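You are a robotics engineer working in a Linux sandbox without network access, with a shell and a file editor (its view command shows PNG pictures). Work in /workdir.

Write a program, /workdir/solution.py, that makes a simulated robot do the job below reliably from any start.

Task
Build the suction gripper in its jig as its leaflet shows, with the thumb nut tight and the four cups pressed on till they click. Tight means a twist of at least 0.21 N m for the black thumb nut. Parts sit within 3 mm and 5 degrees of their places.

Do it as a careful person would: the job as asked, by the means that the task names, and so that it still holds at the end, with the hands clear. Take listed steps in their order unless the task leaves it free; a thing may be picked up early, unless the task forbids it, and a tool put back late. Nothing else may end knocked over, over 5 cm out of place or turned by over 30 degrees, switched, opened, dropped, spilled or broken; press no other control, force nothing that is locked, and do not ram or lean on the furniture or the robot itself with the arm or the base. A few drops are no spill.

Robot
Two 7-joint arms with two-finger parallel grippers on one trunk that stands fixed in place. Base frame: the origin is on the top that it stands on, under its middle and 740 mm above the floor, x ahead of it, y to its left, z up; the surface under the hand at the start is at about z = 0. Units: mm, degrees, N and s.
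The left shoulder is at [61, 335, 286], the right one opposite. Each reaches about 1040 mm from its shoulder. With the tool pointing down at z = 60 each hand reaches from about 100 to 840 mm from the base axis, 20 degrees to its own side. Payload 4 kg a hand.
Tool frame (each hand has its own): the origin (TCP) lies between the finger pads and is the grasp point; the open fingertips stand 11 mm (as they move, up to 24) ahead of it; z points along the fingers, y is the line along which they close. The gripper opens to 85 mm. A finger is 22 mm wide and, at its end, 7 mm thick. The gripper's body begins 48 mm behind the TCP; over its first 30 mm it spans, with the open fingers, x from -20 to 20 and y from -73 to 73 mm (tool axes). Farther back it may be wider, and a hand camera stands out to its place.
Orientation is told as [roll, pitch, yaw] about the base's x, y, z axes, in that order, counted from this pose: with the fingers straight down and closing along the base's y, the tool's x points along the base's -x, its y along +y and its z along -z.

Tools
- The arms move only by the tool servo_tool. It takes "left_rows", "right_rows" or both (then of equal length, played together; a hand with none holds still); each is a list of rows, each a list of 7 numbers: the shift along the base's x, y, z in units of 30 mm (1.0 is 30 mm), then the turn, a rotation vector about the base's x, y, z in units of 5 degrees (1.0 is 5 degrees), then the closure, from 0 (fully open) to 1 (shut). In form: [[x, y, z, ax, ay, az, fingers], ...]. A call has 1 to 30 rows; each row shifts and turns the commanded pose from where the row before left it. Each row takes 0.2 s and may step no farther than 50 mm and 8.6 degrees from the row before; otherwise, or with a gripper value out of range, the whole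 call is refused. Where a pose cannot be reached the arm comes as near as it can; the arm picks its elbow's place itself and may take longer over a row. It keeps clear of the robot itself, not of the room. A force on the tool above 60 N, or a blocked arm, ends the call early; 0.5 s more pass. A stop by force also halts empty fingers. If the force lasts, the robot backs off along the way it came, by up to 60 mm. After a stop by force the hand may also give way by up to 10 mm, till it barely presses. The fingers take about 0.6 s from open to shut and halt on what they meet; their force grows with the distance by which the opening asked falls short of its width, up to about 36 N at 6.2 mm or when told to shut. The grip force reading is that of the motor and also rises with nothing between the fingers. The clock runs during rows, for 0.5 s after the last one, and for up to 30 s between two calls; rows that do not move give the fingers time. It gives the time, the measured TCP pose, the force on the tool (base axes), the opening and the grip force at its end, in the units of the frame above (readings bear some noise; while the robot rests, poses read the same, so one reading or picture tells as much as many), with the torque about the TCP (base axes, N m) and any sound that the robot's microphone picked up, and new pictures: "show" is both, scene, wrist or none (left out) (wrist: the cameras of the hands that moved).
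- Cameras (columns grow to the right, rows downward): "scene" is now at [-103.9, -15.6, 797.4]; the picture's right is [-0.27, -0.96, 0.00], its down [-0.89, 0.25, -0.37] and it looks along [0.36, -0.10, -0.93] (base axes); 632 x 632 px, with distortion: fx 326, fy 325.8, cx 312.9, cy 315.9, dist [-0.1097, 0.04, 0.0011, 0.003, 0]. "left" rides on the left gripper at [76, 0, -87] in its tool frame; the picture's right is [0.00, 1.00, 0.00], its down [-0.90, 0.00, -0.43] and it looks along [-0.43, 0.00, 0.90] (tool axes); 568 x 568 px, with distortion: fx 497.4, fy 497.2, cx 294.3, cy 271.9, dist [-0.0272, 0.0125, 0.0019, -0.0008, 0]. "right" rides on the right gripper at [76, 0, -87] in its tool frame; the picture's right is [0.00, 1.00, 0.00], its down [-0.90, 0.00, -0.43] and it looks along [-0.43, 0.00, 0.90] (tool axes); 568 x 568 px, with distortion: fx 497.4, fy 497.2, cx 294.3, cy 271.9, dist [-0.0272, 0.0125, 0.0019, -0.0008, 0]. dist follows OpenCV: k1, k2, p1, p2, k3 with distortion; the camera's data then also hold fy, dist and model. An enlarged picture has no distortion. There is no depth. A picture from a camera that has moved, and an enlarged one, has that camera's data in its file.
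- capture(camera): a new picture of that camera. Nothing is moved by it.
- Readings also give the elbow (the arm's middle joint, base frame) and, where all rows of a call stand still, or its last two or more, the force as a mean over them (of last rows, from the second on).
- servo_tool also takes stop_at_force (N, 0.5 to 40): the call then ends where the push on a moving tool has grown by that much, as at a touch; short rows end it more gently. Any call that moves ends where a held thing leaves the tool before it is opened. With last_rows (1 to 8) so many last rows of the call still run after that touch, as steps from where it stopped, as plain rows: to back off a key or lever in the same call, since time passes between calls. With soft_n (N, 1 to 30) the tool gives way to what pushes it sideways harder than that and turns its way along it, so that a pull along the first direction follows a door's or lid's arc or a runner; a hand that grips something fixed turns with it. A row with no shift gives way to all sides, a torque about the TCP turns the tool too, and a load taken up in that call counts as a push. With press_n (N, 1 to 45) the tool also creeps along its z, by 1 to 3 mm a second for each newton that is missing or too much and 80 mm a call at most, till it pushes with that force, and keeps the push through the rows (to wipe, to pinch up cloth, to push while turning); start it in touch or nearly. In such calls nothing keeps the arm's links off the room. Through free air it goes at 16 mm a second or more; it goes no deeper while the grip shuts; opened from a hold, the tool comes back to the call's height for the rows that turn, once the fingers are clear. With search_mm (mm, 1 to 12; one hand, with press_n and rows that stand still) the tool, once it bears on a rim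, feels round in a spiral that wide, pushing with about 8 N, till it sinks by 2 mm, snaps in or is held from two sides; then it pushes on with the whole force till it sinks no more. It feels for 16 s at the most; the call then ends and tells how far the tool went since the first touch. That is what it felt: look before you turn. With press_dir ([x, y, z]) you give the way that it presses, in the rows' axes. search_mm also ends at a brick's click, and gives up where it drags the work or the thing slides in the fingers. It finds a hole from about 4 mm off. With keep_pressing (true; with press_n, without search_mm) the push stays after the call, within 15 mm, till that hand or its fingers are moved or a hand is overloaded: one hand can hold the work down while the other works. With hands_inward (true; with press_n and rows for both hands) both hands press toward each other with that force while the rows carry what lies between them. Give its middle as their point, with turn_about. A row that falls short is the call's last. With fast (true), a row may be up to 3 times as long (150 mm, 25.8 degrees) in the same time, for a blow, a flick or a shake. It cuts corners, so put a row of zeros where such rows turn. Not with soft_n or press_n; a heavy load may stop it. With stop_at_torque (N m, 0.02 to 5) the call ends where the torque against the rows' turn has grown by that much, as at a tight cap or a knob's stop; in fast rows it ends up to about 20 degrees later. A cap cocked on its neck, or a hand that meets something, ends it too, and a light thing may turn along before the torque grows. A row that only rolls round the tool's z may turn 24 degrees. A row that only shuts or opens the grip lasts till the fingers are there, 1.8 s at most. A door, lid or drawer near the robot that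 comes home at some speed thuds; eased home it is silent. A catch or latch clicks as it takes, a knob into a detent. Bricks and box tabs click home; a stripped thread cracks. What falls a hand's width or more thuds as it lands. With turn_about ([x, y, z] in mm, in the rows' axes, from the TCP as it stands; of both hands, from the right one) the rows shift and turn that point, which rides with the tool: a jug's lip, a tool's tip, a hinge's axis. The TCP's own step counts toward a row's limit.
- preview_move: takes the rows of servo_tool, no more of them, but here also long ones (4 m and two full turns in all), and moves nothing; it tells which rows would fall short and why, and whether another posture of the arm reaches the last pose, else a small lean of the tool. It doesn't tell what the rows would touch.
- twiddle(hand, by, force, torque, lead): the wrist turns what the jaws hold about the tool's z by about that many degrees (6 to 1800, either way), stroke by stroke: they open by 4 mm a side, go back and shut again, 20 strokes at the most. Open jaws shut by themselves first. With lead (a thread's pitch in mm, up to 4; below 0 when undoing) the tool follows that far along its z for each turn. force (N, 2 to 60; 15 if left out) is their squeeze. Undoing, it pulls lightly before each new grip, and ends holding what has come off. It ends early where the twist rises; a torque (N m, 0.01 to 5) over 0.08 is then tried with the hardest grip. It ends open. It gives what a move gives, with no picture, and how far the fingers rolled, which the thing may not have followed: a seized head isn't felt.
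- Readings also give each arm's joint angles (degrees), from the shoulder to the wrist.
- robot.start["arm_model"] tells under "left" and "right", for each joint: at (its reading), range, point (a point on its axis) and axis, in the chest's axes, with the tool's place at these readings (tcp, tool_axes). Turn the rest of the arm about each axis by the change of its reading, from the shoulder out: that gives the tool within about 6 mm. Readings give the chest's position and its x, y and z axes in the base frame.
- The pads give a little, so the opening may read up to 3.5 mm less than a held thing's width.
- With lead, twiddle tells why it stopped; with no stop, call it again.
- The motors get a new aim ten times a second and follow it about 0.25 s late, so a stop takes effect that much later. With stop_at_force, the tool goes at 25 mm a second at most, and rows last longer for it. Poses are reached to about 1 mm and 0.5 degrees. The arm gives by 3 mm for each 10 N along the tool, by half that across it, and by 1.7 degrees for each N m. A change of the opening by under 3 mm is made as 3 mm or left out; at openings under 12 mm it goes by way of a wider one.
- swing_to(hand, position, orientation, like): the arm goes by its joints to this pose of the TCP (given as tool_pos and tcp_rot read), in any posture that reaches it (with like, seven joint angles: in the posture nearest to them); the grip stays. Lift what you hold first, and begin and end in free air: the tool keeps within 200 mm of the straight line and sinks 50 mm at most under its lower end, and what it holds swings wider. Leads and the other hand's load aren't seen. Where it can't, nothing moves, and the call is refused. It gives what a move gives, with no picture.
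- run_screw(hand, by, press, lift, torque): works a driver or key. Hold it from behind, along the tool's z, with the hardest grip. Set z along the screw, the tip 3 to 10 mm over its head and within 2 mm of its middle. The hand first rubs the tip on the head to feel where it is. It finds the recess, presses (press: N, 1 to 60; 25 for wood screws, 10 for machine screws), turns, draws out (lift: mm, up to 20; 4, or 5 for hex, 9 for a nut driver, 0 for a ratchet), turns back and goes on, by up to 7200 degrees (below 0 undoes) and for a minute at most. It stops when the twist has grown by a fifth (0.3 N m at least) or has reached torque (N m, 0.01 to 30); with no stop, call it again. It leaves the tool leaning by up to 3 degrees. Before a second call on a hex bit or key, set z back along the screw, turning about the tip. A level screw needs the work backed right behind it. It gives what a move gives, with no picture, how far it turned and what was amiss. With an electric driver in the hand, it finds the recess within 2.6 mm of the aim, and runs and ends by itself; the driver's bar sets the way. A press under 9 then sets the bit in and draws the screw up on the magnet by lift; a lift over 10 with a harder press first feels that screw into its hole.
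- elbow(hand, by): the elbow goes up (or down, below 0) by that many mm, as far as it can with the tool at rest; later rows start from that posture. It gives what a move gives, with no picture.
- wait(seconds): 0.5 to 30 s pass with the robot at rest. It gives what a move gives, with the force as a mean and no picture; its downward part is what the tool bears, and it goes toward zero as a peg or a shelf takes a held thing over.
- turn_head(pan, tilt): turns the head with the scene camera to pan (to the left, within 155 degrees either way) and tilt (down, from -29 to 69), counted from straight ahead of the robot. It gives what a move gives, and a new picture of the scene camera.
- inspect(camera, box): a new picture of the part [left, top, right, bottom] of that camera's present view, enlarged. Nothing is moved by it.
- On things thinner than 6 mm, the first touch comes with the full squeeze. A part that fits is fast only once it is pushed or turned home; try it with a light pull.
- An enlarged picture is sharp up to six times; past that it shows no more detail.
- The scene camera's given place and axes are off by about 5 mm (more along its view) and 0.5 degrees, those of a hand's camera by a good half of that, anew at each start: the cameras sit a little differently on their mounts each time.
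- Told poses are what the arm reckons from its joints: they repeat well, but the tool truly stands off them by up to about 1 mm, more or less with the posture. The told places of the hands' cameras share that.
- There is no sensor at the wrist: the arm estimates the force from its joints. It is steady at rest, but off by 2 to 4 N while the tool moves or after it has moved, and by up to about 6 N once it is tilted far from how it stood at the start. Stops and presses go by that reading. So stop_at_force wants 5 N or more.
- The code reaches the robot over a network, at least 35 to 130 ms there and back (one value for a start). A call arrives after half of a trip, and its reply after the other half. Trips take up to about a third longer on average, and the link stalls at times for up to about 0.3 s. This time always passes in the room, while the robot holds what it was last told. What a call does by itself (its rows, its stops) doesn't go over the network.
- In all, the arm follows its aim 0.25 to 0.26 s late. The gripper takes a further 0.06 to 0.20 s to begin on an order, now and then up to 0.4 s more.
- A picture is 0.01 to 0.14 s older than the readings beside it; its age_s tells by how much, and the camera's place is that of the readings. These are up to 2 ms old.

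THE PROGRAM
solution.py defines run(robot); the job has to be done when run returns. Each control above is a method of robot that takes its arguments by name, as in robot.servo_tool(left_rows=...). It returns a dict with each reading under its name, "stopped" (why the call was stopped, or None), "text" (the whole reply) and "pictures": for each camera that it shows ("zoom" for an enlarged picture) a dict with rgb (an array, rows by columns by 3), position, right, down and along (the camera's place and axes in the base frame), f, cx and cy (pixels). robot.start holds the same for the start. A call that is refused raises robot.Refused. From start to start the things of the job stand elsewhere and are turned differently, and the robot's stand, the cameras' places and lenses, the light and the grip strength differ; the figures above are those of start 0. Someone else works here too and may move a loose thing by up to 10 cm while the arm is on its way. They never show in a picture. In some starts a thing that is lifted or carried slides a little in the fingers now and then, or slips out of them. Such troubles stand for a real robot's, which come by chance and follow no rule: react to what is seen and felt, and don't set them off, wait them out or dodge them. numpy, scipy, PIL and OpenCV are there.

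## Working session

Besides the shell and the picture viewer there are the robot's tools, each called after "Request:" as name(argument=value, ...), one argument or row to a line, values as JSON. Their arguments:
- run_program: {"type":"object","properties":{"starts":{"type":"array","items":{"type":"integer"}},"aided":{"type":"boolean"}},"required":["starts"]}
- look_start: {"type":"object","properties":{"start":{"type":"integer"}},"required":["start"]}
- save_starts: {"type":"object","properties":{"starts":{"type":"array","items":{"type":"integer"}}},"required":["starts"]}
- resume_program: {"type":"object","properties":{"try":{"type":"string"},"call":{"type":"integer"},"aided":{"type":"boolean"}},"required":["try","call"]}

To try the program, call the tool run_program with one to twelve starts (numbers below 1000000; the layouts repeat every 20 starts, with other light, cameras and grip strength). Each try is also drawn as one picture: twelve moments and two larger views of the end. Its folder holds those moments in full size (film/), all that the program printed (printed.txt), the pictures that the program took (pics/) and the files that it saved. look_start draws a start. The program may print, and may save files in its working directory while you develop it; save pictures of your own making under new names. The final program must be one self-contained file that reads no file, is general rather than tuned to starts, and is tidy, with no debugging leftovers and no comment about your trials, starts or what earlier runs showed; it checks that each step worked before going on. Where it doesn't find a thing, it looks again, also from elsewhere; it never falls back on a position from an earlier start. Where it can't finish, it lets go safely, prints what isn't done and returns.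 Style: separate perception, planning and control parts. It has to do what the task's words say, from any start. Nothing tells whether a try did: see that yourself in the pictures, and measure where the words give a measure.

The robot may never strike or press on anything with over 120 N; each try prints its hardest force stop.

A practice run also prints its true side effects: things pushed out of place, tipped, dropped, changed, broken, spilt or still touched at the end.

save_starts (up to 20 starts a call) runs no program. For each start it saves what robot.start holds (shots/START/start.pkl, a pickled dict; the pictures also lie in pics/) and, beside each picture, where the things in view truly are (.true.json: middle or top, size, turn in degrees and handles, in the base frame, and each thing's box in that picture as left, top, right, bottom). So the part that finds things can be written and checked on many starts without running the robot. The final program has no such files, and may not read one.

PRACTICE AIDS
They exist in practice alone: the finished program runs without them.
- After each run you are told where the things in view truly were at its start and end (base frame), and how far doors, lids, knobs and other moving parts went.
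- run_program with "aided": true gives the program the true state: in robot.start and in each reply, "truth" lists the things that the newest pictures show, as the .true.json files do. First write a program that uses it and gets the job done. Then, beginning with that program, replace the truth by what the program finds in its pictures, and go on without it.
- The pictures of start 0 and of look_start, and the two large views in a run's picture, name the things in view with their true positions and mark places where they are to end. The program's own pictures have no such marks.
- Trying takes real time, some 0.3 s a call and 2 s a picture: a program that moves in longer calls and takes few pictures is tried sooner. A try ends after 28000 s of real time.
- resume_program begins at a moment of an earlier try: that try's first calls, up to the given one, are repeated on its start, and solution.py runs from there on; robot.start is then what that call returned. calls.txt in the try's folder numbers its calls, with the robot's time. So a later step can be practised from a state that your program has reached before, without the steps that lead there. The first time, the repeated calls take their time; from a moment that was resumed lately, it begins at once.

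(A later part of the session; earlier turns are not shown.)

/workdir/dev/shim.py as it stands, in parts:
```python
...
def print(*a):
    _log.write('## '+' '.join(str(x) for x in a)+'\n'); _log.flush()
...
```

Request:
run_program(
  starts=[48,49,50,51,52,53,54,55,56,57,58,59],
)

```text
start 48: the program ran to its end; ended at 910 s after 333 calls; force stops 0; side effects: none; picture: runs/041_start48/film.png
truly, at the start (base frame, mm): gripper hub middle [388.0, -182.0, 31.0], turned 0.0 degrees; brass cup holder middle [240.0, -197.0, 23.0], turned -53.0 degrees; brass cup holder middle [293.0, -259.0, 23.0], turned 153.0 degrees; brass cup holder middle [172.0, -35.0, 23.0], turned -76.0 degrees; brass cup holder middle [226.0, -248.0, 23.0], turned 115.0 degrees; long blue arm middle [323.0, 175.0, 7.0], turned -134.0 degrees; short black arm middle [183.0, 124.0, 7.0], turned -65.0 degrees; clamp disc middle [442.0, -35.0, 5.0], turned 16.0 degrees; black thumb nut middle [463.0, -294.0, 7.0], turned 102.0 degrees; red suction cup middle [259.0, -342.0, 15.0], turned -116.0 degrees; red suction cup middle [329.0, 73.0, 15.0], turned 117.0 degrees; red suction cup middle [157.0, -145.0, 15.0], turned 92.0 degrees; red suction cup middle [57.0, -191.0, 15.0], turned -64.0 degrees; gripper leaflet middle [584.0, -50.0, 133.0], turned -90.0 degrees; orange lens middle [345.0, -520.0, 26.0], turned 180.0 degrees; red light insert middle [395.0, -610.0, 16.0], turned 180.0 degrees
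truly, at the end (base frame, mm): gripper hub middle [270.0, -50.0, 41.0], turned 90.0 degrees; brass cup holder middle [220.0, -50.0, 33.0], turned -8.0 degrees; brass cup holder middle [320.0, -50.0, 33.0], turned -159.0 degrees; brass cup holder middle [270.0, 16.0, 33.0], turned -93.0 degrees; brass cup holder middle [270.0, -116.0, 33.0], turned 115.0 degrees; long blue arm middle [270.0, -50.0, 39.0], turned -90.0 degrees; short black arm middle [270.0, -50.0, 39.0], turned -180.0 degrees; clamp disc middle [270.0, -50.0, 50.0], turned 30.0 degrees; black thumb nut middle [270.0, -50.0, 62.0], turned 135.0 degrees; red suction cup middle [320.0, -50.0, 62.0], turned -87.0 degrees; red suction cup middle [220.0, -50.0, 62.0], turned 72.0 degrees; red suction cup middle [270.0, -116.0, 62.0], turned 107.0 degrees; red suction cup middle [270.0, 16.0, 62.0], turned -35.0 degrees; orange lens middle [345.0, -520.0, 26.0], turned 180.0 degrees; red light insert middle [395.0, -610.0, 16.0], turned 180.0 degrees; black terminal base middle [235.0, -530.0, 21.0], turned 180.0 degrees
long blue arm: the long blue arm isn't where it was

start 49: the program ran to its end; ended at 683 s after 290 calls; force stops 0; side effects: none; picture: runs/041_start49/film.png
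truly, at the start (base frame, mm): gripper hub middle [410.0, 86.0, 31.0], turned 159.0 degrees; brass cup holder middle [124.0, 85.0, 23.0], turned -173.0 degrees; brass cup holder middle [410.0, -24.0, 23.0], turned 150.0 degrees; brass cup holder middle [130.0, 22.0, 23.0], turned 54.0 degrees; brass cup holder middle [164.0, 93.0, 23.0], turned -59.0 degrees; long blue arm middle [278.0, 210.0, 7.0], turned -87.0 degrees; short black arm middle [343.0, 239.0, 7.0], turned 79.0 degrees; clamp disc middle [207.0, 209.0, 5.0], turned 7.0 degrees; black thumb nut middle [259.0, -157.0, 7.0], turned -80.0 degrees; red suction cup middle [418.0, -148.0, 15.0], turned 144.0 degrees; red suction cup middle [146.0, -126.0, 15.0], turned -61.0 degrees; red suction cup middle [136.0, -66.0, 15.0], turned -139.0 degrees; red suction cup middle [339.0, -243.0, 15.0], turned 85.0 degrees; gripper leaflet middle [562.0, 51.0, 133.0], turned -89.0 degrees; black top cover middle [355.0, -370.0, 9.0], turned -180.0 degrees; green light insert middle [255.0, -390.0, 16.0], turned -180.0 degrees
truly, at the end (base frame, mm): gripper hub middle [270.0, 0.0, 41.0], turned 90.0 degrees; brass cup holder middle [270.0, -66.0, 33.0], turned 157.0 degrees; brass cup holder middle [320.0, 0.0, 33.0], turned 120.0 degrees; brass cup holder middle [220.0, 0.0, 33.0], turned -37.0 degrees; long blue arm middle [270.0, 0.0, 39.0], turned -90.0 degrees; short black arm middle [270.0, 0.0, 39.0], turned 0.0 degrees; clamp disc middle [270.0, 1.0, 50.0], turned -9.0 degrees; black thumb nut middle [270.0, 0.0, 62.0], turned -89.0 degrees; red suction cup middle [320.0, 0.0, 62.0], turned 160.0 degrees; red suction cup middle [270.0, 66.0, 62.0], turned -31.0 degrees; red suction cup middle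 [270.0, -66.0, 62.0], turned -124.0 degrees; red suction cup middle [220.0, 0.0, 62.0], turned 116.0 degrees; orange lens middle [345.0, -470.0, 26.0], turned -180.0 degrees; red light insert middle [395.0, -560.0, 16.0], turned -180.0 degrees; black terminal base middle [235.0, -480.0, 21.0], turned -180.0 degrees; stack light leaflet middle [584.0, -620.0, 133.0], turned -90.0 degrees

start 50: the program ran to its end; ended at 856 s after 341 calls; force stops 0; side effects: none; picture: runs/041_start50/film.png
truly, at the start (base frame, mm): gripper hub middle [384.0, 212.0, 31.0], turned -152.0 degrees; brass cup holder middle [386.0, 128.0, 23.0], turned -161.0 degrees; brass cup holder middle [346.0, -344.0, 23.0], turned -96.0 degrees; brass cup holder middle [362.0, -215.0, 23.0], turned 37.0 degrees; brass cup holder middle [287.0, -197.0, 23.0], turned 93.0 degrees; long blue arm middle [144.0, -4.0, 7.0], turned -31.0 degrees; short black arm middle [468.0, -9.0, 7.0], turned -70.0 degrees; clamp disc middle [270.0, 181.0, 5.0], turned 8.0 degrees; black thumb nut middle [321.0, -151.0, 7.0], turned 88.0 degrees; red suction cup middle [110.0, 200.0, 15.0], turned -124.0 degrees; red suction cup middle [228.0, -235.0, 15.0], turned 37.0 degrees; red suction cup middle [447.0, -151.0, 15.0], turned 134.0 degrees; red suction cup middle [379.0, -148.0, 15.0], turned -162.0 degrees; gripper leaflet middle [622.0, -16.0, 133.0], turned -91.0 degrees; black top cover middle [405.0, -370.0, 9.0], turned 180.0 degrees; green light insert middle [305.0, -390.0, 16.0], turned 180.0 degrees
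truly, at the end (base frame, mm): gripper hub middle [320.0, 0.0, 41.0], turned -90.0 degrees; brass cup holder middle [370.0, 0.0, 33.0], turned 169.0 degrees; brass cup holder middle [320.0, -66.0, 33.0], turned -52.0 degrees; brass cup holder middle [270.0, 0.0, 33.0], turned 53.0 degrees; brass cup holder middle [320.0, 66.0, 33.0], turned 109.0 degrees; long blue arm middle [320.0, -1.0, 39.0], turned -90.0 degrees; short black arm middle [320.0, 0.0, 39.0], turned 0.0 degrees; clamp disc middle [319.0, 0.0, 50.0], turned -7.0 degrees; black thumb nut middle [320.0, 0.0, 62.0], turned 73.0 degrees; red suction cup middle [320.0, 66.0, 62.0], turned -154.0 degrees; red suction cup middle [320.0, -66.0, 62.0], turned 52.0 degrees; red suction cup middle [370.0, 0.0, 62.0], turned 134.0 degrees; red suction cup middle [270.0, 0.0, 62.0], turned -131.0 degrees; orange lens middle [395.0, -470.0, 26.0], turned 180.0 degrees; black terminal base middle [285.0, -480.0, 21.0], turned 180.0 degrees; red light insert middle [445.0, -560.0, 16.0], turned 180.0 degrees
short black arm: the part has slipped out of the right hand

start 51: the program ran to its end; ended at 887 s after 380 calls; force stops 0; side effects: none; picture: runs/041_start51/film.png
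truly, at the start (base frame, mm): gripper hub middle [367.0, 196.0, 31.0], turned 25.0 degrees; brass cup holder middle [259.0, -262.0, 23.0], turned -175.0 degrees; brass cup holder middle [320.0, -242.0, 23.0], turned -146.0 degrees; brass cup holder middle [445.0, -304.0, 23.0], turned 44.0 degrees; brass cup holder middle [477.0, -235.0, 23.0], turned -173.0 degrees; long blue arm middle [142.0, 9.0, 7.0], turned 180.0 degrees; short black arm middle [393.0, 85.0, 7.0], turned 26.0 degrees; clamp disc middle [249.0, 67.0, 5.0], turned -89.0 degrees; black thumb nut middle [416.0, -245.0, 7.0], turned -108.0 degrees; red suction cup middle [95.0, -105.0, 15.0], turned -70.0 degrees; red suction cup middle [430.0, -152.0, 15.0], turned 3.0 degrees; red suction cup middle [232.0, -351.0, 15.0], turned -168.0 degrees; red suction cup middle [494.0, -386.0, 15.0], turned 105.0 degrees; gripper leaflet middle [634.0, -100.0, 133.0], turned -90.0 degrees; black top cover middle [405.0, -470.0, 9.0], turned 180.0 degrees; green light insert middle [305.0, -490.0, 16.0], turned 180.0 degrees
truly, at the end (base frame, mm): gripper hub middle [320.0, -100.0, 41.0], turned 90.0 degrees; brass cup holder middle [320.0, -34.0, 33.0], turned -158.0 degrees; brass cup holder middle [370.0, -100.0, 33.0], turned 74.0 degrees; brass cup holder middle [270.0, -100.0, 33.0], turned -141.0 degrees; long blue arm middle [320.0, -101.0, 39.0], turned -89.0 degrees; short black arm middle [320.0, -100.0, 39.0], turned 1.0 degrees; clamp disc middle [320.0, -101.0, 50.0], turned -119.0 degrees; black thumb nut middle [320.0, -100.0, 62.0], turned -107.0 degrees; red suction cup middle [320.0, -34.0, 62.0], turned -39.0 degrees; red suction cup middle [270.0, -100.0, 62.0], turned 3.0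 degrees; red suction cup middle [320.0, -167.0, 62.0], turned -153.0 degrees; red suction cup middle [370.0, -100.0, 62.0], turned 150.0 degrees; orange lens middle [395.0, -570.0, 26.0], turned 180.0 degrees; black terminal base middle [285.0, -580.0, 21.0], turned 180.0 degrees; green light insert middle [305.0, -490.0, 16.0], turned 180.0 degrees; red light insert middle [445.0, -660.0, 16.0], turned 180.0 degrees
long blue arm: the long blue arm isn't where it was
long blue arm: the long blue arm can't be put in as it is held

start 52: the program ran to its end; ended at 1128 s after 503 calls; force stops 0; side effects: none; picture: runs/041_start52/film.png
truly, at the start (base frame, mm): gripper hub middle [141.0, -87.0, 31.0], turned -143.0 degrees; brass cup holder middle [166.0, -186.0, 23.0], turned 156.0 degrees; brass cup holder middle [404.0, -414.0, 23.0], turned -156.0 degrees; brass cup holder middle [365.0, 80.0, 23.0], turned -155.0 degrees; brass cup holder middle [209.0, -157.0, 23.0], turned -146.0 degrees; long blue arm middle [404.0, 17.0, 7.0], turned 3.0 degrees; short black arm middle [107.0, 72.0, 7.0], turned 70.0 degrees; clamp disc middle [458.0, -212.0, 5.0], turned 5.0 degrees; black thumb nut middle [293.0, -270.0, 7.0], turned -66.0 degrees; red suction cup middle [473.0, 150.0, 15.0], turned -45.0 degrees; red suction cup middle [219.0, -63.0, 15.0], turned -127.0 degrees; red suction cup middle [340.0, -394.0, 15.0], turned 136.0 degrees; red suction cup middle [529.0, -270.0, 15.0], turned -69.0 degrees; gripper leaflet middle [622.0, 2.0, 133.0], turned -90.0 degrees; black top cover middle [405.0, -470.0, 9.0], turned -180.0 degrees
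truly, at the end (base frame, mm): gripper hub middle [320.0, -100.0, 41.0], turned -90.0 degrees; brass cup holder middle [320.0, -34.0, 33.0], turned -173.0 degrees; brass cup holder middle [370.0, -100.0, 33.0], turned -130.0 degrees; brass cup holder middle [270.0, -100.0, 33.0], turned -141.0 degrees; brass cup holder middle [320.0, -166.0, 33.0], turned -130.0 degrees; long blue arm middle [320.0, -100.0, 39.0], turned 91.0 degrees; short black arm middle [320.0, -100.0, 39.0], turned 0.0 degrees; clamp disc middle [320.0, -100.0, 50.0], turned 33.0 degrees; black thumb nut middle [320.0, -100.0, 62.0], turned -80.0 degrees; red suction cup middle [320.0, -166.0, 62.0], turned -91.0 degrees; red suction cup middle [320.0, -34.0, 62.0], turned -113.0 degrees; red suction cup middle [370.0, -100.0, 62.0], turned -110.0 degrees; red suction cup middle [270.0, -100.0, 62.0], turned 6.0 degrees; orange lens middle [395.0, -570.0, 26.0], turned -180.0 degrees; black terminal base middle [285.0, -580.0, 21.0], turned -180.0 degrees; green light insert middle [305.0, -490.0, 16.0], turned -180.0 degrees
cup holder: the part has slipped out of the right hand
short black arm: the part has slipped out of the right hand
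suction cup: the suction cup isn't where it was

start 53: the program ran to its end; ended at 822 s after 339 calls; force stops 0; side effects: none; picture: runs/041_start53/film.png
truly, at the start (base frame, mm): gripper hub middle [273.0, 173.0, 31.0], turned 62.0 degrees; brass cup holder middle [365.0, -231.0, 23.0], turned -153.0 degrees; brass cup holder middle [195.0, -260.0, 23.0], turned 14.0 degrees; brass cup holder middle [484.0, -172.0, 23.0], turned 89.0 degrees; brass cup holder middle [308.0, -268.0, 23.0], turned -82.0 degrees; long blue arm middle [404.0, 255.0, 7.0], turned 120.0 degrees; short black arm middle [393.0, 124.0, 7.0], turned 160.0 degrees; clamp disc middle [266.0, 286.0, 5.0], turned 33.0 degrees; black thumb nut middle [170.0, -37.0, 7.0], turned -75.0 degrees; red suction cup middle [396.0, -132.0, 15.0], turned -150.0 degrees; red suction cup middle [166.0, 42.0, 15.0], turned 107.0 degrees; red suction cup middle [330.0, -150.0, 15.0], turned -157.0 degrees; red suction cup middle [147.0, -124.0, 15.0], turned 43.0 degrees; black top cover middle [405.0, -370.0, 9.0], turned 180.0 degrees; orange lens middle [395.0, -470.0, 26.0], turned 180.0 degrees; green light insert middle [305.0, -390.0, 16.0], turned 180.0 degrees
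truly, at the end (base frame, mm): gripper hub middle [320.0, 0.0, 41.0], turned 90.0 degrees; brass cup holder middle [270.0, 0.0, 33.0], turned -124.0 degrees; brass cup holder middle [370.0, 0.0, 33.0], turned 120.0 degrees; brass cup holder middle [320.0, -66.0, 33.0], turned -66.0 degrees; long blue arm middle [320.0, 0.0, 39.0], turned 90.0 degrees; short black arm middle [320.0, 0.0, 39.0], turned -180.0 degrees; clamp disc middle [320.0, -1.0, 50.0], turned 19.0 degrees; black thumb nut middle [320.0, 0.0, 62.0], turned -118.0 degrees; red suction cup middle [270.0, 0.0, 62.0], turned -74.0 degrees; red suction cup middle [320.0, 66.0, 62.0], turned 91.0 degrees; red suction cup middle [320.0, -66.0, 62.0], turned -141.0 degrees; red suction cup middle [370.0, 0.0, 62.0], turned 83.0 degrees; orange lens middle [395.0, -470.0, 26.0], turned 180.0 degrees; black terminal base middle [285.0, -480.0, 21.0], turned 180.0 degrees; red light insert middle [445.0, -560.0, 16.0], turned 180.0 degrees; green light insert middle [305.0, -390.0, 16.0], turned 180.0 degrees
suction cup: the suction cup isn't in the hand as it should be
the suction cup isn't in the hand as it should be; lowering it where it is

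start 54: the program ran to its end; ended at 1088 s after 485 calls; force stops 0; side effects: none; picture: runs/041_start54/film.png
truly, at the start (base frame, mm): gripper hub middle [407.0, 38.0, 31.0], turned -4.0 degrees; brass cup holder middle [401.0, -267.0, 23.0], turned -178.0 degrees; brass cup holder middle [152.0, -163.0, 23.0], turned 88.0 degrees; brass cup holder middle [57.0, -78.0, 23.0], turned 64.0 degrees; brass cup holder middle [408.0, -89.0, 23.0], turned 127.0 degrees; long blue arm middle [329.0, 173.0, 7.0], turned 25.0 degrees; short black arm middle [246.0, -277.0, 7.0], turned -71.0 degrees; clamp disc middle [206.0, 189.0, 5.0], turned -100.0 degrees; black thumb nut middle [436.0, -178.0, 7.0], turned 126.0 degrees; red suction cup middle [450.0, -348.0, 15.0], turned -122.0 degrees; red suction cup middle [185.0, -408.0, 15.0], turned 129.0 degrees; red suction cup middle [258.0, -385.0, 15.0], turned 94.0 degrees; gripper leaflet middle [584.0, -100.0, 133.0], turned -90.0 degrees; orange lens middle [345.0, -570.0, 26.0], turned 180.0 degrees; black top cover middle [355.0, -470.0, 9.0], turned 180.0 degrees; red light insert middle [395.0, -660.0, 16.0], turned 180.0 degrees
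truly, at the end (base frame, mm): gripper hub middle [270.0, -100.0, 41.0], turned 90.0 degrees; brass cup holder middle [320.0, -100.0, 33.0], turned -86.0 degrees; brass cup holder middle [270.0, -34.0, 33.0], turned 104.0 degrees; brass cup holder middle [220.0, -100.0, 33.0], turned 141.0 degrees; long blue arm middle [270.0, -100.0, 39.0], turned 90.0 degrees; short black arm middle [270.0, -100.0, 39.0], turned 0.0 degrees; clamp disc middle [270.0, -101.0, 50.0], turned -130.0 degrees; black thumb nut middle [270.0, -100.0, 62.0], turned 125.0 degrees; red suction cup middle [270.0, -34.0, 62.0], turned -63.0 degrees; red suction cup middle [220.0, -100.0, 62.0], turned 173.0 degrees; red suction cup middle [320.0, -100.0, 62.0], turned -74.0 degrees; red suction cup middle [270.0, -166.0, 62.0], turned 154.0 degrees; orange lens middle [345.0, -570.0, 26.0], turned 180.0 degrees; black terminal base middle [235.0, -580.0, 21.0], turned 180.0 degrees; red light insert middle [395.0, -660.0, 16.0], turned 180.0 degrees; green light insert middle [255.0, -490.0, 16.0], turned 180.0 degrees
cup holder: the part has slipped out of the right hand

start 55: the program ran to its end; ended at 950 s after 406 calls; force stops 0; side effects: none; picture: runs/041_start55/film.png
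truly, at the start (base frame, mm): gripper hub middle [216.0, 169.0, 31.0], turned -21.0 degrees; brass cup holder middle [160.0, -98.0, 23.0], turned 29.0 degrees; brass cup holder middle [199.0, 37.0, 23.0], turned 45.0 degrees; brass cup holder middle [354.0, -183.0, 23.0], turned 41.0 degrees; brass cup holder middle [446.0, -123.0, 23.0], turned -1.0 degrees; long blue arm middle [439.0, 228.0, 7.0], turned -4.0 degrees; short black arm middle [360.0, 58.0, 7.0], turned 3.0 degrees; clamp disc middle [195.0, 260.0, 5.0], turned 133.0 degrees; black thumb nut middle [97.0, -238.0, 7.0], turned -32.0 degrees; red suction cup middle [237.0, -164.0, 15.0], turned 75.0 degrees; red suction cup middle [331.0, 150.0, 15.0], turned 54.0 degrees; red suction cup middle [241.0, -402.0, 15.0], turned -118.0 degrees; red suction cup middle [446.0, -191.0, 15.0], turned -99.0 degrees; gripper leaflet middle [599.0, -115.0, 133.0], turned -84.0 degrees; black top cover middle [405.0, -420.0, 9.0], turned 180.0 degrees; green light insert middle [305.0, -440.0, 16.0], turned 180.0 degrees
truly, at the end (base frame, mm): gripper hub middle [320.0, -50.0, 41.0], turned -90.0 degrees; brass cup holder middle [320.0, 16.0, 33.0], turned 56.0 degrees; brass cup holder middle [370.0, -50.0, 33.0], turned 14.0 degrees; long blue arm middle [320.0, -50.0, 39.0], turned -90.0 degrees; short black arm middle [321.0, -50.0, 39.0], turned -180.0 degrees; clamp disc middle [320.0, -50.0, 50.0], turned 103.0 degrees; black thumb nut middle [320.0, -50.0, 62.0], turned -66.0 degrees; red suction cup middle [320.0, 16.0, 62.0], turned 89.0 degrees; red suction cup middle [320.0, -116.0, 62.0], turned 23.0 degrees; red suction cup middle [270.0, -50.0, 62.0], turned -42.0 degrees; red suction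 cup middle [370.0, -50.0, 62.0], turned -84.0 degrees; orange lens middle [395.0, -520.0, 26.0], turned 180.0 degrees; black terminal base middle [285.0, -530.0, 21.0], turned 180.0 degrees; red light insert middle [445.0, -610.0, 16.0], turned 180.0 degrees; green light insert middle [305.0, -440.0, 16.0], turned 180.0 degrees; black top cover middle [405.0, -420.0, 9.0], turned 180.0 degrees
hub: the part has slipped out of the right hand
suction cup: the suction cup isn't where it was

start 56: the program ran to its end; ended at 952 s after 364 calls; force stops 0; side effects: none; picture: runs/041_start56/film.png
truly, at the start (base frame, mm): gripper hub middle [390.0, 116.0, 31.0], turned -19.0 degrees; brass cup holder middle [462.0, -172.0, 23.0], turned 62.0 degrees; brass cup holder middle [314.0, -222.0, 23.0], turned 17.0 degrees; brass cup holder middle [255.0, -185.0, 23.0], turned -23.0 degrees; brass cup holder middle [421.0, 6.0, 23.0], turned -169.0 degrees; long blue arm middle [125.0, -7.0, 7.0], turned -41.0 degrees; short black arm middle [117.0, 178.0, 7.0], turned 133.0 degrees; clamp disc middle [310.0, 146.0, 5.0], turned 156.0 degrees; black thumb nut middle [315.0, -289.0, 7.0], turned -96.0 degrees; red suction cup middle [438.0, -75.0, 15.0], turned -84.0 degrees; red suction cup middle [359.0, -358.0, 15.0], turned 41.0 degrees; red suction cup middle [405.0, -212.0, 15.0], turned 9.0 degrees; red suction cup middle [146.0, -288.0, 15.0], turned -38.0 degrees; black top cover middle [405.0, -420.0, 9.0], turned 180.0 degrees; orange lens middle [395.0, -520.0, 26.0], turned 180.0 degrees; green light insert middle [305.0, -440.0, 16.0], turned 180.0 degrees
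truly, at the end (base frame, mm): gripper hub middle [320.0, -50.0, 41.0], turned 90.0 degrees; brass cup holder middle [370.0, -50.0, 33.0], turned 77.0 degrees; brass cup holder middle [320.0, 16.0, 33.0], turned -9.0 degrees; brass cup holder middle [270.0, -50.0, 33.0], turned -179.0 degrees; long blue arm middle [320.0, -50.0, 39.0], turned -90.0 degrees; short black arm middle [320.0, -50.0, 39.0], turned 0.0 degrees; clamp disc middle [320.0, -50.0, 50.0], turned 140.0 degrees; black thumb nut middle [320.0, -50.0, 62.0], turned -108.0 degrees; red suction cup middle [270.0, -50.0, 62.0], turned -69.0 degrees; red suction cup middle [370.0, -50.0, 62.0], turned 87.0 degrees; red suction cup middle [320.0, -116.0, 62.0], turned 8.0 degrees; red suction cup middle [320.0, 16.0, 62.0], turned -8.0 degrees; orange lens middle [395.0, -520.0, 26.0], turned 180.0 degrees; black terminal base middle [285.0, -530.0, 21.0], turned 180.0 degrees; red light insert middle [445.0, -610.0, 16.0], turned 180.0 degrees; green light insert middle [305.0, -440.0, 16.0], turned 180.0 degrees
long blue arm: the part has slipped out of the right hand

start 57: the program ran to its end; ended at 983 s after 406 calls; force stops 0; side effects: none; picture: runs/041_start57/film.png
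truly, at the start (base frame, mm): gripper hub middle [318.0, 217.0, 31.0], turned 73.0 degrees; brass cup holder middle [125.0, -262.0, 23.0], turned 14.0 degrees; brass cup holder middle [243.0, -203.0, 23.0], turned -6.0 degrees; brass cup holder middle [335.0, -255.0, 23.0], turned 149.0 degrees; brass cup holder middle [415.0, -147.0, 23.0], turned -44.0 degrees; long blue arm middle [66.0, 144.0, 7.0], turned 62.0 degrees; short black arm middle [180.0, 40.0, 7.0], turned 109.0 degrees; clamp disc middle [161.0, 140.0, 5.0], turned -3.0 degrees; black thumb nut middle [190.0, -66.0, 7.0], turned 75.0 degrees; red suction cup middle [458.0, 177.0, 15.0], turned 20.0 degrees; red suction cup middle [451.0, -89.0, 15.0], turned -136.0 degrees; red suction cup middle [164.0, -125.0, 15.0], turned 162.0 degrees; red suction cup middle [192.0, -296.0, 15.0], turned 3.0 degrees; gripper leaflet middle [627.0, -72.0, 133.0], turned -89.0 degrees; black top cover middle [405.0, -420.0, 9.0], turned 180.0 degrees; green light insert middle [305.0, -440.0, 16.0], turned 180.0 degrees
truly, at the end (base frame, mm): gripper hub middle [320.0, -50.0, 41.0], turned -90.0 degrees; brass cup holder middle [320.0, 16.0, 33.0], turned 15.0 degrees; brass cup holder middle [370.0, -50.0, 33.0], turned -44.0 degrees; long blue arm middle [320.0, -50.0, 39.0], turned 91.0 degrees; short black arm middle [320.0, -50.0, 39.0], turned 1.0 degrees; clamp disc middle [320.0, -49.0, 50.0], turned -32.0 degrees; black thumb nut middle [320.0, -50.0, 62.0], turned 30.0 degrees; red suction cup middle [370.0, -50.0, 62.0], turned 3.0 degrees; red suction cup middle [270.0, -50.0, 62.0], turned -121.0 degrees; red suction cup middle [320.0, -117.0, 62.0], turned 178.0 degrees; red suction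 cup middle [320.0, 16.0, 62.0], turned 33.0 degrees; orange lens middle [395.0, -520.0, 26.0], turned 180.0 degrees; black terminal base middle [285.0, -530.0, 21.0], turned 180.0 degrees; red light insert middle [445.0, -610.0, 16.0], turned 180.0 degrees; green light insert middle [305.0, -440.0, 16.0], turned 180.0 degrees; black top cover middle [405.0, -420.0, 9.0], turned 180.0 degrees
hub: the part has slipped out of the right hand
hub: the part has slipped out of the right hand
suction cup: the suction cup isn't where it was

start 58: the program ran to its end; ended at 917 s after 398 calls; force stops 0; side effects: none; picture: runs/041_start58/film.png
truly, at the start (base frame, mm): gripper hub middle [176.0, 337.0, 31.0], turned 156.0 degrees; brass cup holder middle [234.0, -190.0, 23.0], turned -30.0 degrees; brass cup holder middle [199.0, 105.0, 23.0], turned 175.0 degrees; brass cup holder middle [394.0, -204.0, 23.0], turned -152.0 degrees; brass cup holder middle [448.0, -22.0, 23.0], turned 127.0 degrees; long blue arm middle [158.0, 11.0, 7.0], turned 144.0 degrees; short black arm middle [477.0, 292.0, 7.0], turned -88.0 degrees; clamp disc middle [212.0, 182.0, 5.0], turned 99.0 degrees; black thumb nut middle [419.0, -82.0, 7.0], turned 130.0 degrees; red suction cup middle [451.0, -193.0, 15.0], turned -18.0 degrees; red suction cup middle [336.0, 204.0, 15.0], turned -53.0 degrees; red suction cup middle [194.0, -98.0, 15.0], turned -142.0 degrees; red suction cup middle [206.0, -244.0, 15.0], turned -30.0 degrees; gripper leaflet middle [619.0, 55.0, 133.0], turned -89.0 degrees; black top cover middle [405.0, -320.0, 9.0], turned -180.0 degrees; green light insert middle [305.0, -340.0, 16.0], turned -180.0 degrees
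truly, at the end (base frame, mm): gripper hub middle [320.0, 50.0, 41.0], turned -90.0 degrees; brass cup holder middle [320.0, -16.0, 33.0], turned -16.0 degrees; brass cup holder middle [320.0, 116.0, 33.0], turned 169.0 degrees; brass cup holder middle [370.0, 50.0, 33.0], turned -137.0 degrees; brass cup holder middle [270.0, 50.0, 33.0], turned 142.0 degrees; long blue arm middle [320.0, 50.0, 39.0], turned 90.0 degrees; short black arm middle [319.0, 50.0, 39.0], turned 0.0 degrees; clamp disc middle [321.0, 49.0, 50.0], turned 78.0 degrees; black thumb nut middle [320.0, 50.0, 62.0], turned 101.0 degrees; red suction cup middle [370.0, 50.0, 62.0], turned 12.0 degrees; red suction cup middle [320.0, -16.0, 62.0], turned -84.0 degrees; red suction cup middle [320.0, 116.0, 62.0], turned -111.0 degrees; red suction cup middle [270.0, 50.0, 62.0], turned 15.0 degrees; red light insert middle [445.0, -510.0, 16.0], turned -180.0 degrees; orange lens middle [395.0, -420.0, 26.0], turned -180.0 degrees; black terminal base middle [285.0, -430.0, 21.0], turned -180.0 degrees
thumb nut: the part has slipped out of the right hand
suction cup: the suction cup isn't in the hand as it should be
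the suction cup isn't in the hand as it should be; lowering it where it is

start 59: the program ran to its end; ended at 836 s after 347 calls; force stops 0; side effects: none; picture: runs/041_start59/film.png
truly, at the start (base frame, mm): gripper hub middle [305.0, 309.0, 31.0], turned 130.0 degrees; brass cup holder middle [291.0, 10.0, 23.0], turned -25.0 degrees; brass cup holder middle [199.0, -28.0, 23.0], turned 170.0 degrees; brass cup holder middle [201.0, -156.0, 23.0], turned 143.0 degrees; brass cup holder middle [185.0, 81.0, 23.0], turned 59.0 degrees; long blue arm middle [340.0, 413.0, 7.0], turned -3.0 degrees; short black arm middle [457.0, 370.0, 7.0], turned 99.0 degrees; black thumb nut middle [462.0, 108.0, 7.0], turned -146.0 degrees; red suction cup middle [473.0, 202.0, 15.0], turned 168.0 degrees; red suction cup middle [390.0, 1.0, 15.0], turned -161.0 degrees; red suction cup middle [242.0, -85.0, 15.0], turned 132.0 degrees; red suction cup middle [422.0, -134.0, 15.0], turned 109.0 degrees; gripper leaflet middle [634.0, 150.0, 133.0], turned -90.0 degrees; black top cover middle [405.0, -220.0, 9.0], turned 180.0 degrees; green light insert middle [305.0, -240.0, 16.0], turned 180.0 degrees; orange lens middle [395.0, -320.0, 26.0], turned 180.0 degrees
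truly, at the end (base frame, mm): gripper hub middle [320.0, 150.0, 41.0], turned 90.0 degrees; brass cup holder middle [320.0, 84.0, 33.0], turned 155.0 degrees; brass cup holder middle [370.0, 150.0, 33.0], turned -165.0 degrees; brass cup holder middle [320.0, 216.0, 33.0], turned 46.0 degrees; long blue arm middle [320.0, 149.0, 39.0], turned -90.0 degrees; short black arm middle [320.0, 150.0, 39.0], turned -180.0 degrees; clamp disc middle [320.0, 150.0, 50.0], turned -118.0 degrees; black thumb nut middle [320.0, 150.0, 62.0], turned -161.0 degrees; red suction cup middle [370.0, 150.0, 62.0], turned 154.0 degrees; red suction cup middle [320.0, 84.0, 62.0], turned -147.0 degrees; red suction cup middle [320.0, 216.0, 62.0], turned 146.0 degrees; red suction cup middle [270.0, 150.0, 62.0], turned 125.0 degrees; red light insert middle [445.0, -410.0, 16.0], turned 180.0 degrees; stack light leaflet middle [634.0, -470.0, 133.0], turned -90.0 degrees; orange lens middle [395.0, -320.0, 26.0], turned 180.0 degrees; black terminal base middle [285.0, -330.0, 21.0], turned 180.0 degrees
```

```bash
cd /workdir; ls runs/041_start48 runs/041_start48/film; grep -n -i -m6 -E 'twiddle' runs/041_start48/calls.txt | cut -c1-400; grep -n -i -m3 -E 'snap|click' runs/041_start48/calls.txt | cut -c1-400; head -c 600 runs/041_start48/calls.txt
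```

```text
runs/041_start48:
calls.txt
film
film.png
pics
printed.txt
solution.py

runs/041_start48/film:
00_0s.png
01_27s.png
02_58s.png
03_108s.png
04_138s.png
05_177s.png
06_223s.png
07_282s.png
08_363s.png
09_605s.png
10_776s.png
11_910s.png
240:240 533.2 s twiddle
241:241 605.1 s twiddle
242:242 657.3 s twiddle
243:243 670.6 s twiddle
244:244 683.7 s twiddle
245:245 697.4 s twiddle
1 1.2 s servo_tool
2 5.5 s servo_tool
3 8.2 s swing_to
4 14.9 s servo_tool
5 17.4 s servo_tool
6 18.7 s turn_head
7 18.9 s inspect
8 19.1 s inspect
9 27.3 s servo_tool
10 28.5 s servo_tool
11 28.7 s inspect
12 31.9 s servo_tool
13 32.1 s inspect
14 35.3 s servo_tool
15 35.5 s inspect
16 38.7 s servo_tool
17 38.9 s inspect
18 41.5 s servo_tool
19 46.3 s servo_tool
20 52.4 s swing_to
21 56.4 s servo_tool
22 57.7 s servo_tool
23 57.8 s inspect
24 61.1 s servo_tool
25 61.3 s inspect
26 64.5 s servo_tool
27 64.7 s inspect
28 68.0 s servo_tool
29 68.1 s inspect
30 76.5 s servo_tool
31 76.7 s inspect
```

View /workdir/runs/041_start57/film.png

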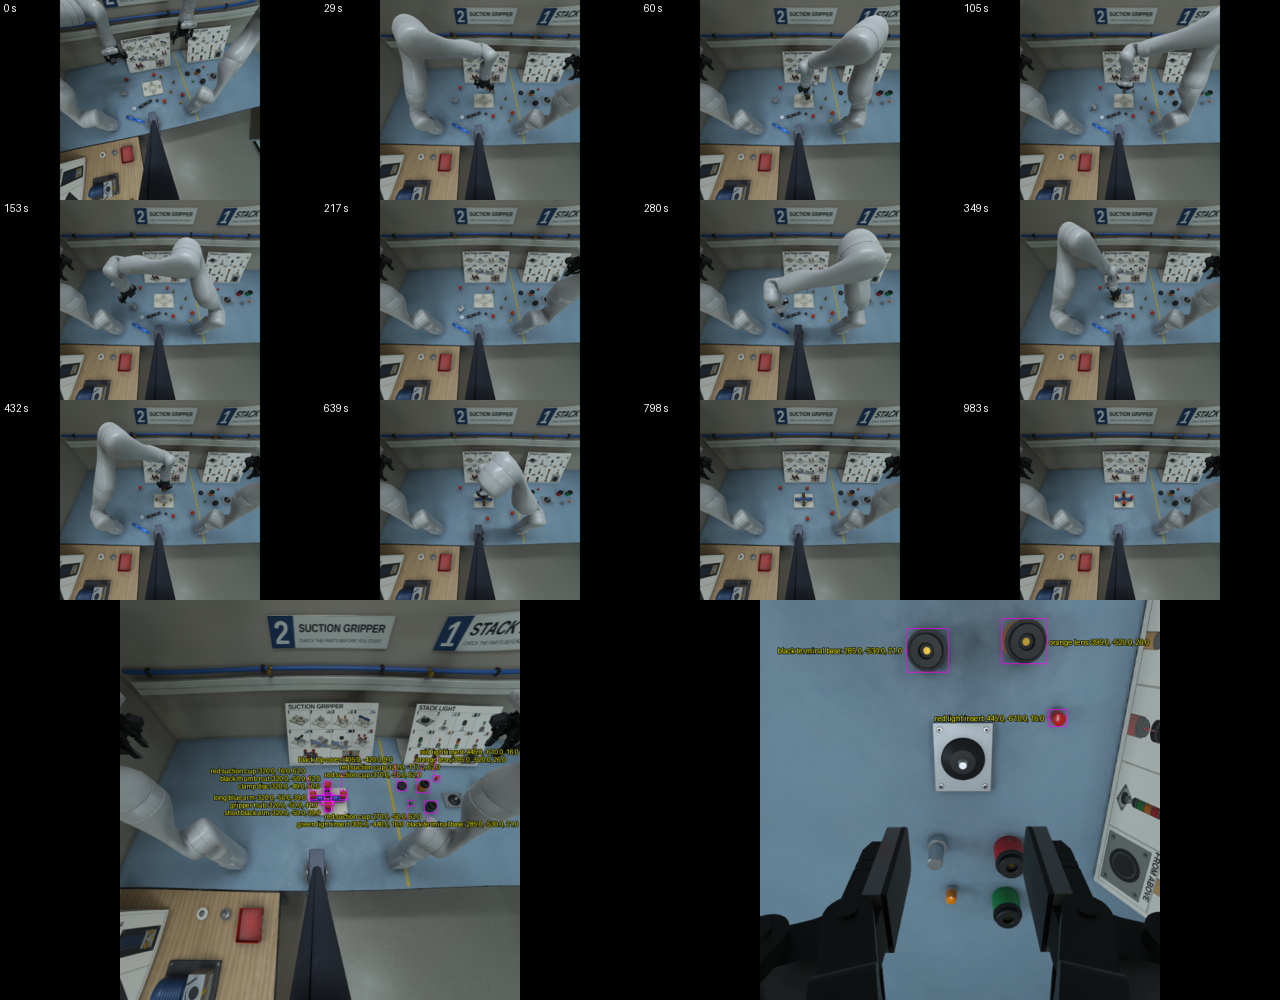

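```bash
cd /workdir && cat > dev/ends.py <<'E'
import sys,glob,cv2,json,numpy as np
ims=[]
for r in sorted(glob.glob(f'/workdir/runs/{sys.argv[1]}_*'),key=lambda s:int(s.split('start')[1])):
    f=sorted(glob.glob(r+'/pics/*_zoom.png'),key=lambda f:int(f.split('/')[-1].split('_')[0]))[-1]
    im=cv2.imread(f); im=cv2.resize(im,(400,400),interpolation=cv2.INTER_AREA)
    cv2.putText(im,r.split('start')[1],(5,25),0,.9,(0,255,255),2); ims.append(im)
    print(r[-11:],'twiddles',open(r+'/calls.txt').read().count('twiddle'),'not done' in open(r+'/printed.txt').read())
while len(ims)%4: ims.append(ims[0]*0)
cv2.imwrite('/tmp/a.png',np.vstack([np.hstack(ims[i:i+4]) for i in range(0,len(ims),4)]))
E
python3 dev/ends.py 041
```

```text
041_start48 twiddles 9 False
041_start49 twiddles 4 False
041_start50 twiddles 4 False
041_start51 twiddles 4 False
041_start52 twiddles 4 False
041_start53 twiddles 4 False
041_start54 twiddles 4 False
041_start55 twiddles 4 False
041_start56 twiddles 8 False
041_start57 twiddles 4 False
041_start58 twiddles 4 False
041_start59 twiddles 4 False
```

View /tmp/a.png

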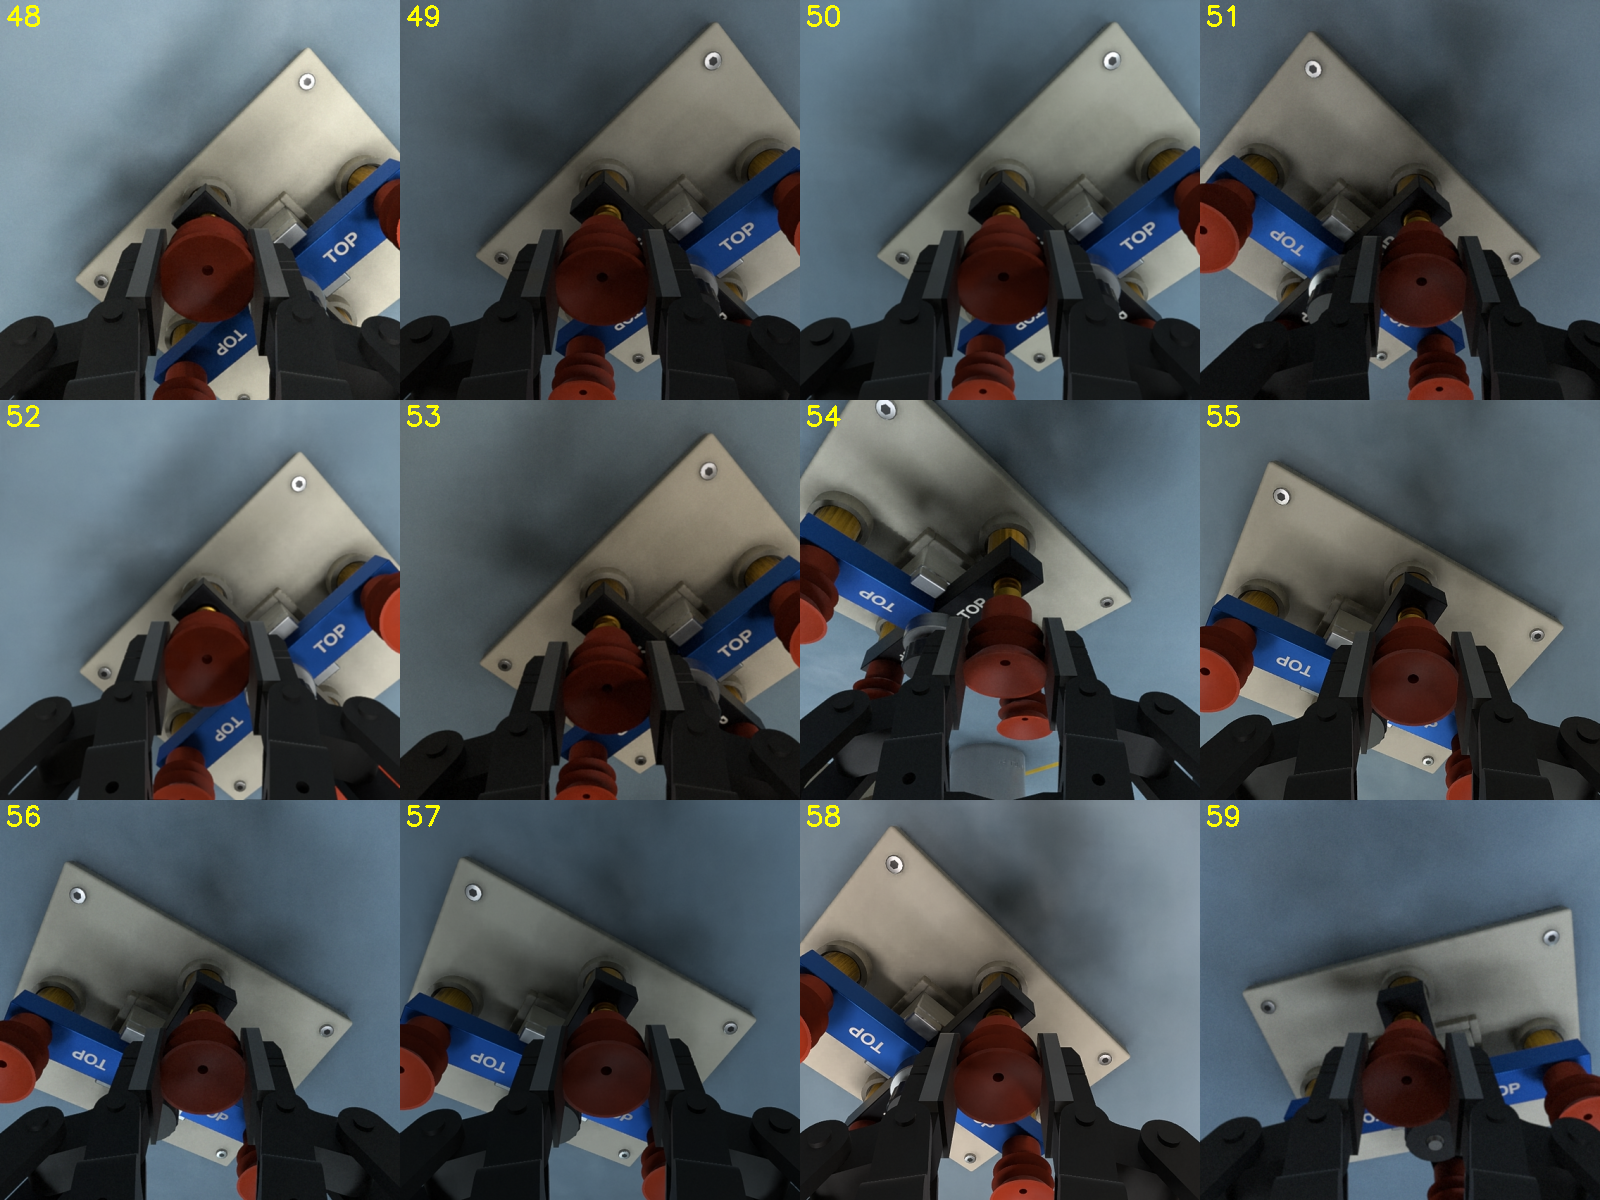

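```bash
cd /workdir && for r in runs/{026,029,033,038}*; do echo -n "${r#runs/}:$(grep -c twiddle $r/calls.txt) "; done; echo; r=$(for r in runs/{026,029,033,038}*; do echo "$(grep -c twiddle $r/calls.txt) $r"; done | sort -n | tail -1 | cut -d' ' -f2); echo $r; grep -B1 twiddle $r/log.txt | sed -E 's/ j\[.*e[0-9]+//' | cut -c1-330; echo; grep -B1 twiddle runs/038_start45/log.txt | sed -E 's/ j\[.*e[0-9]+//' | cut -c1-330; grep -A1 twiddle runs/041_start48/calls.txt runs/041_start56/calls.txt | tail -22; ls dev/x*.py; grep -l stop_at_torque dev/*.py
```

```text
026_start20:4 026_start21:4 026_start22:4 026_start23:4 026_start34:4 026_start35:4 029_start24:6 029_start25:4 029_start26:4 029_start27:7 029_start28:4 029_start29:4 029_start30:4 029_start31:0 029_start32:4 029_start33:4 033_start36:4 033_start37:6 033_start38:4 033_start39:4 033_start40:4 033_start41:8 033_start42:4 033_start43:4 033_start44:4 033_start45:0 033_start46:4 033_start47:4 038_start36:4 038_start42:4 038_start45:4 
runs/033_start41
665 t1227 servo_t n3 d[2.9, 2.7, 0.8] l  p[322.5, -45.8, 90.3] r[0.0, 0.0, 120.1] F[-1.5, 0.1, 0.5] w38.4 g0 T[-0.13, -0.09, 0.04] STOP=None | hardest press of base, trunk or arm so far: 70 N / stops so far: 1
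666 t1290 twiddle l {'by': 1800, 'lead': 1.25, 'torque': 0.34} p[320.0, -49.0, 87.7] r[0.1, 0.2, -90.0] F[-0.7, -0.3, 1.4] w41.1 g0 T[0.04, 0.19, -0.01] STOP=None | hardest press of base, trunk or arm so far: 70 N / stops so far: 1 / fingers rolled: 930.0 / strokes: 6
667 t1363 twiddle l {'by': 1800, 'lead': 1.25, 'torque': 0.34} p[319.8, -49.7, 85.5] r[0.1, 0.3, -89.9] F[1.2, -0.2, 1.1] w41.5 g0 T[0.03, 0.38, 0.05] STOP=None | hardest press of base, trunk or arm so far: 70 N / stops so far: 1 / fingers rolled: 900.0 / strokes: 6
668 t1402 twiddle l {'by': 1800, 'lead': 1.25, 'torque': 0.34} p[319.5, -49.6, 84.5] r[0.5, 0.2, -27.4] F[-0.5, -0.6, 1.0] w41.5 g0 T[-0.05, 0.1, -0.12] STOP=the twist at the wrist rose to the torque asked for | hardest press of base, trunk or arm so far: 70 N / stops so far: 1 / fingers rolled: 322.0 / strokes: 4 / stopped: the
669 t1416 twiddle l {'by': 1800, 'lead': 1.25, 'torque': 0.34} p[319.5, -49.8, 84.6] r[0.7, -0.1, 2.2] F[-0.6, 0.6, -1.2] w41.5 g0 T[-0.11, 0.21, -0.03] STOP=the twist at the wrist rose to the torque asked for | hardest press of base, trunk or arm so far: 70 N / stops so far: 1 / fingers rolled: 27.0 / strokes: 2 / stopped: the 
670 t1430 twiddle l {'by': 1800, 'lead': 1.25, 'torque': 0.34} p[319.9, -49.9, 84.9] r[0.3, -0.2, 31.4] F[-1.3, -0.2, -1.3] w41.5 g0 T[0.01, -0.03, 0.02] STOP=the twist at the wrist rose to the torque asked for | hardest press of base, trunk or arm so far: 70 N / stops so far: 1 / fingers rolled: 27.0 / strokes: 2 / stopped: the
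671 t1445 twiddle l {'by': 1800, 'lead': 1.25, 'torque': 0.34} p[320.5, -49.5, 84.7] r[0.1, -0.1, 33.2] F[-2.2, 0.2, 0.0] w41.5 g0 T[-0.11, -0.06, 0.04] STOP=the twist at the wrist rose to the torque asked for | hardest press of base, trunk or arm so far: 70 N / stops so far: 1 / fingers rolled: 55.0 / strokes: 2 / stopped: the 
672 t1461 twiddle l {'by': 1800, 'lead': 1.25, 'torque': 0.34} p[320.9, -49.4, 84.9] r[0.2, 0.2, 33.2] F[-0.1, -0.7, 1.2] w41.5 g0 T[0.17, 0.21, -0.06] STOP=the twist at the wrist rose to the torque asked for | hardest press of base, trunk or arm so far: 70 N / stops so far: 1 / fingers rolled: 55.0 / strokes: 2 / stopped: the t
673 t1472 twiddle l {'by': 1800, 'lead': 1.25, 'torque': 0.29} p[321.4, -49.4, 85.1] r[0.0, 0.2, 26.2] F[0.5, -0.8, -0.2] w42.2 g0 T[0.21, 0.31, 0.01] STOP=the twist at the wrist rose to the torque asked for | hardest press of base, trunk or arm so far: 70 N / stops so far: 1 / fingers rolled: 2.0 / strokes: 2 / stopped: the twi

218 t404 servo_t n3 d[0.3, 0.2, -0.2] r  p[319.9, 49.6, 90.4] r[-0.1, 0.0, -119.6] F[-1.4, 0.3, 1.2] w38.4 g0
219 t468 twiddle r {'by': 1800, 'lead': 1.25, 'torque': 0.34} p[320.2, 49.8, 88.7] r[-0.5, 0.4, 20.1] F[0.2, -1.2, 0.4] w41.2 g0 T[-0.05, -0.05, -0.28] STOP=None | fingers rolled: 940.0 / strokes: 6
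220 t528 twiddle r {'by': 1800, 'lead': 1.25, 'torque': 0.34} p[320.9, 50.1, 86.6] r[-0.3, 0.4, 29.7] F[-0.4, -0.2, -0.5] w41.2 g0 T[-0.25, -0.26, -0.26] STOP=None | fingers rolled: 710.0 / strokes: 5
221 t581 twiddle r {'by': 1800, 'lead': 1.25, 'torque': 0.34} p[320.5, 49.8, 85.8] r[0.5, 0.8, 89.6] F[0.5, -0.8, 0.3] w41.2 g0 T[-0.09, -0.03, -0.1] STOP=the twist at the wrist rose to the torque asked for | fingers rolled: 502.0 / strokes: 5 / stopped: the twist at the wrist rose to the torque asked for
222 t592 twiddle r {'by': 1800, 'lead': 1.25, 'torque': 0.34} p[320.5, 50.0, 85.9] r[0.5, 0.7, 83.0] F[-0.5, 0.1, 0.0] w41.2 g0 T[-0.33, -0.1, -0.19] STOP=the twist at the wrist rose to the torque asked for | fingers rolled: 2.0 / strokes: 2 / stopped: the twist at the wrist rose to the torque asked for
runs/041_start48/calls.txt:240 533.2 s twiddle
runs/041_start48/calls.txt:241 605.1 s twiddle
runs/041_start48/calls.txt:242 657.3 s twiddle
runs/041_start48/calls.txt:243 670.6 s twiddle
runs/041_start48/calls.txt:244 683.7 s twiddle
runs/041_start48/calls.txt:245 697.4 s twiddle
runs/041_start48/calls.txt:246 711.4 s twiddle
runs/041_start48/calls.txt:247 724.4 s twiddle
runs/041_start48/calls.txt:248 736.1 s twiddle
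runs/041_start48/calls.txt-249 738.2 s servo_tool
--
runs/041_start56/calls.txt:273 614.5 s twiddle
runs/041_start56/calls.txt:274 685.9 s twiddle
runs/041_start56/calls.txt:275 734.2 s twiddle
runs/041_start56/calls.txt:276 747.5 s twiddle
runs/041_start56/calls.txt:277 760.9 s twiddle
runs/041_start56/calls.txt:278 774.1 s twiddle
runs/041_start56/calls.txt:279 787.5 s twiddle
runs/041_start56/calls.txt:280 799.4 s twiddle
runs/041_start56/calls.txt-281 801.4 s servo_tool
dev/x1.py
dev/x2.py
dev/x3.py
dev/x4.py
dev/x5.py
dev/x6.py
dev/xcup.py
dev/xdis.py
dev/xdrop.py
dev/xfast.py
dev/xhead.py
dev/xturn.py
```

```bash
cd /workdir && cat > dev/probe.py <<'E'
import numpy as np
def run(robot):
    s=robot.start
    h=min(('left','right'),key=lambda h:s[h+'_tool_pos'][2])
    def go(rows,**k): return robot.servo_tool(**{h+'_rows':rows},**k)
    def nut():
        r=robot.inspect(camera=h,box=[0,0,568,568])
        return [(t.get('turn'),t.get('centre')) for t in r.get('truth',[]) if 'thumb nut' in t['name']] or [t for t in r.get('truth',[]) if 'nut' in t['name']]
    print(h,'nut before',nut())
    r=go([[0,0,0,0,0,0,1]]*5); r=robot.wait(seconds=1); t0=r[h+'_torque'][2]; y0=r[h+'_tcp_rot'][2]
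    print('grip',r[h+'_grip_force'],'nut',nut())
    for i in range(14):
        go([[0,0,0,0,0,-0.1,1]]+[[0,0,0,0,0,0,1]]*2); r=robot.wait(seconds=.5)
        print(round(r[h+'_tcp_rot'][2]-y0,1),round(r[h+'_torque'][2]-t0,2),end=' | ')
    print('nut after',nut())
    go([[0,0,0,0,0,0,.5]]*4)
E
cp dev/probe.py solution.py
```

```text
(no output)
```

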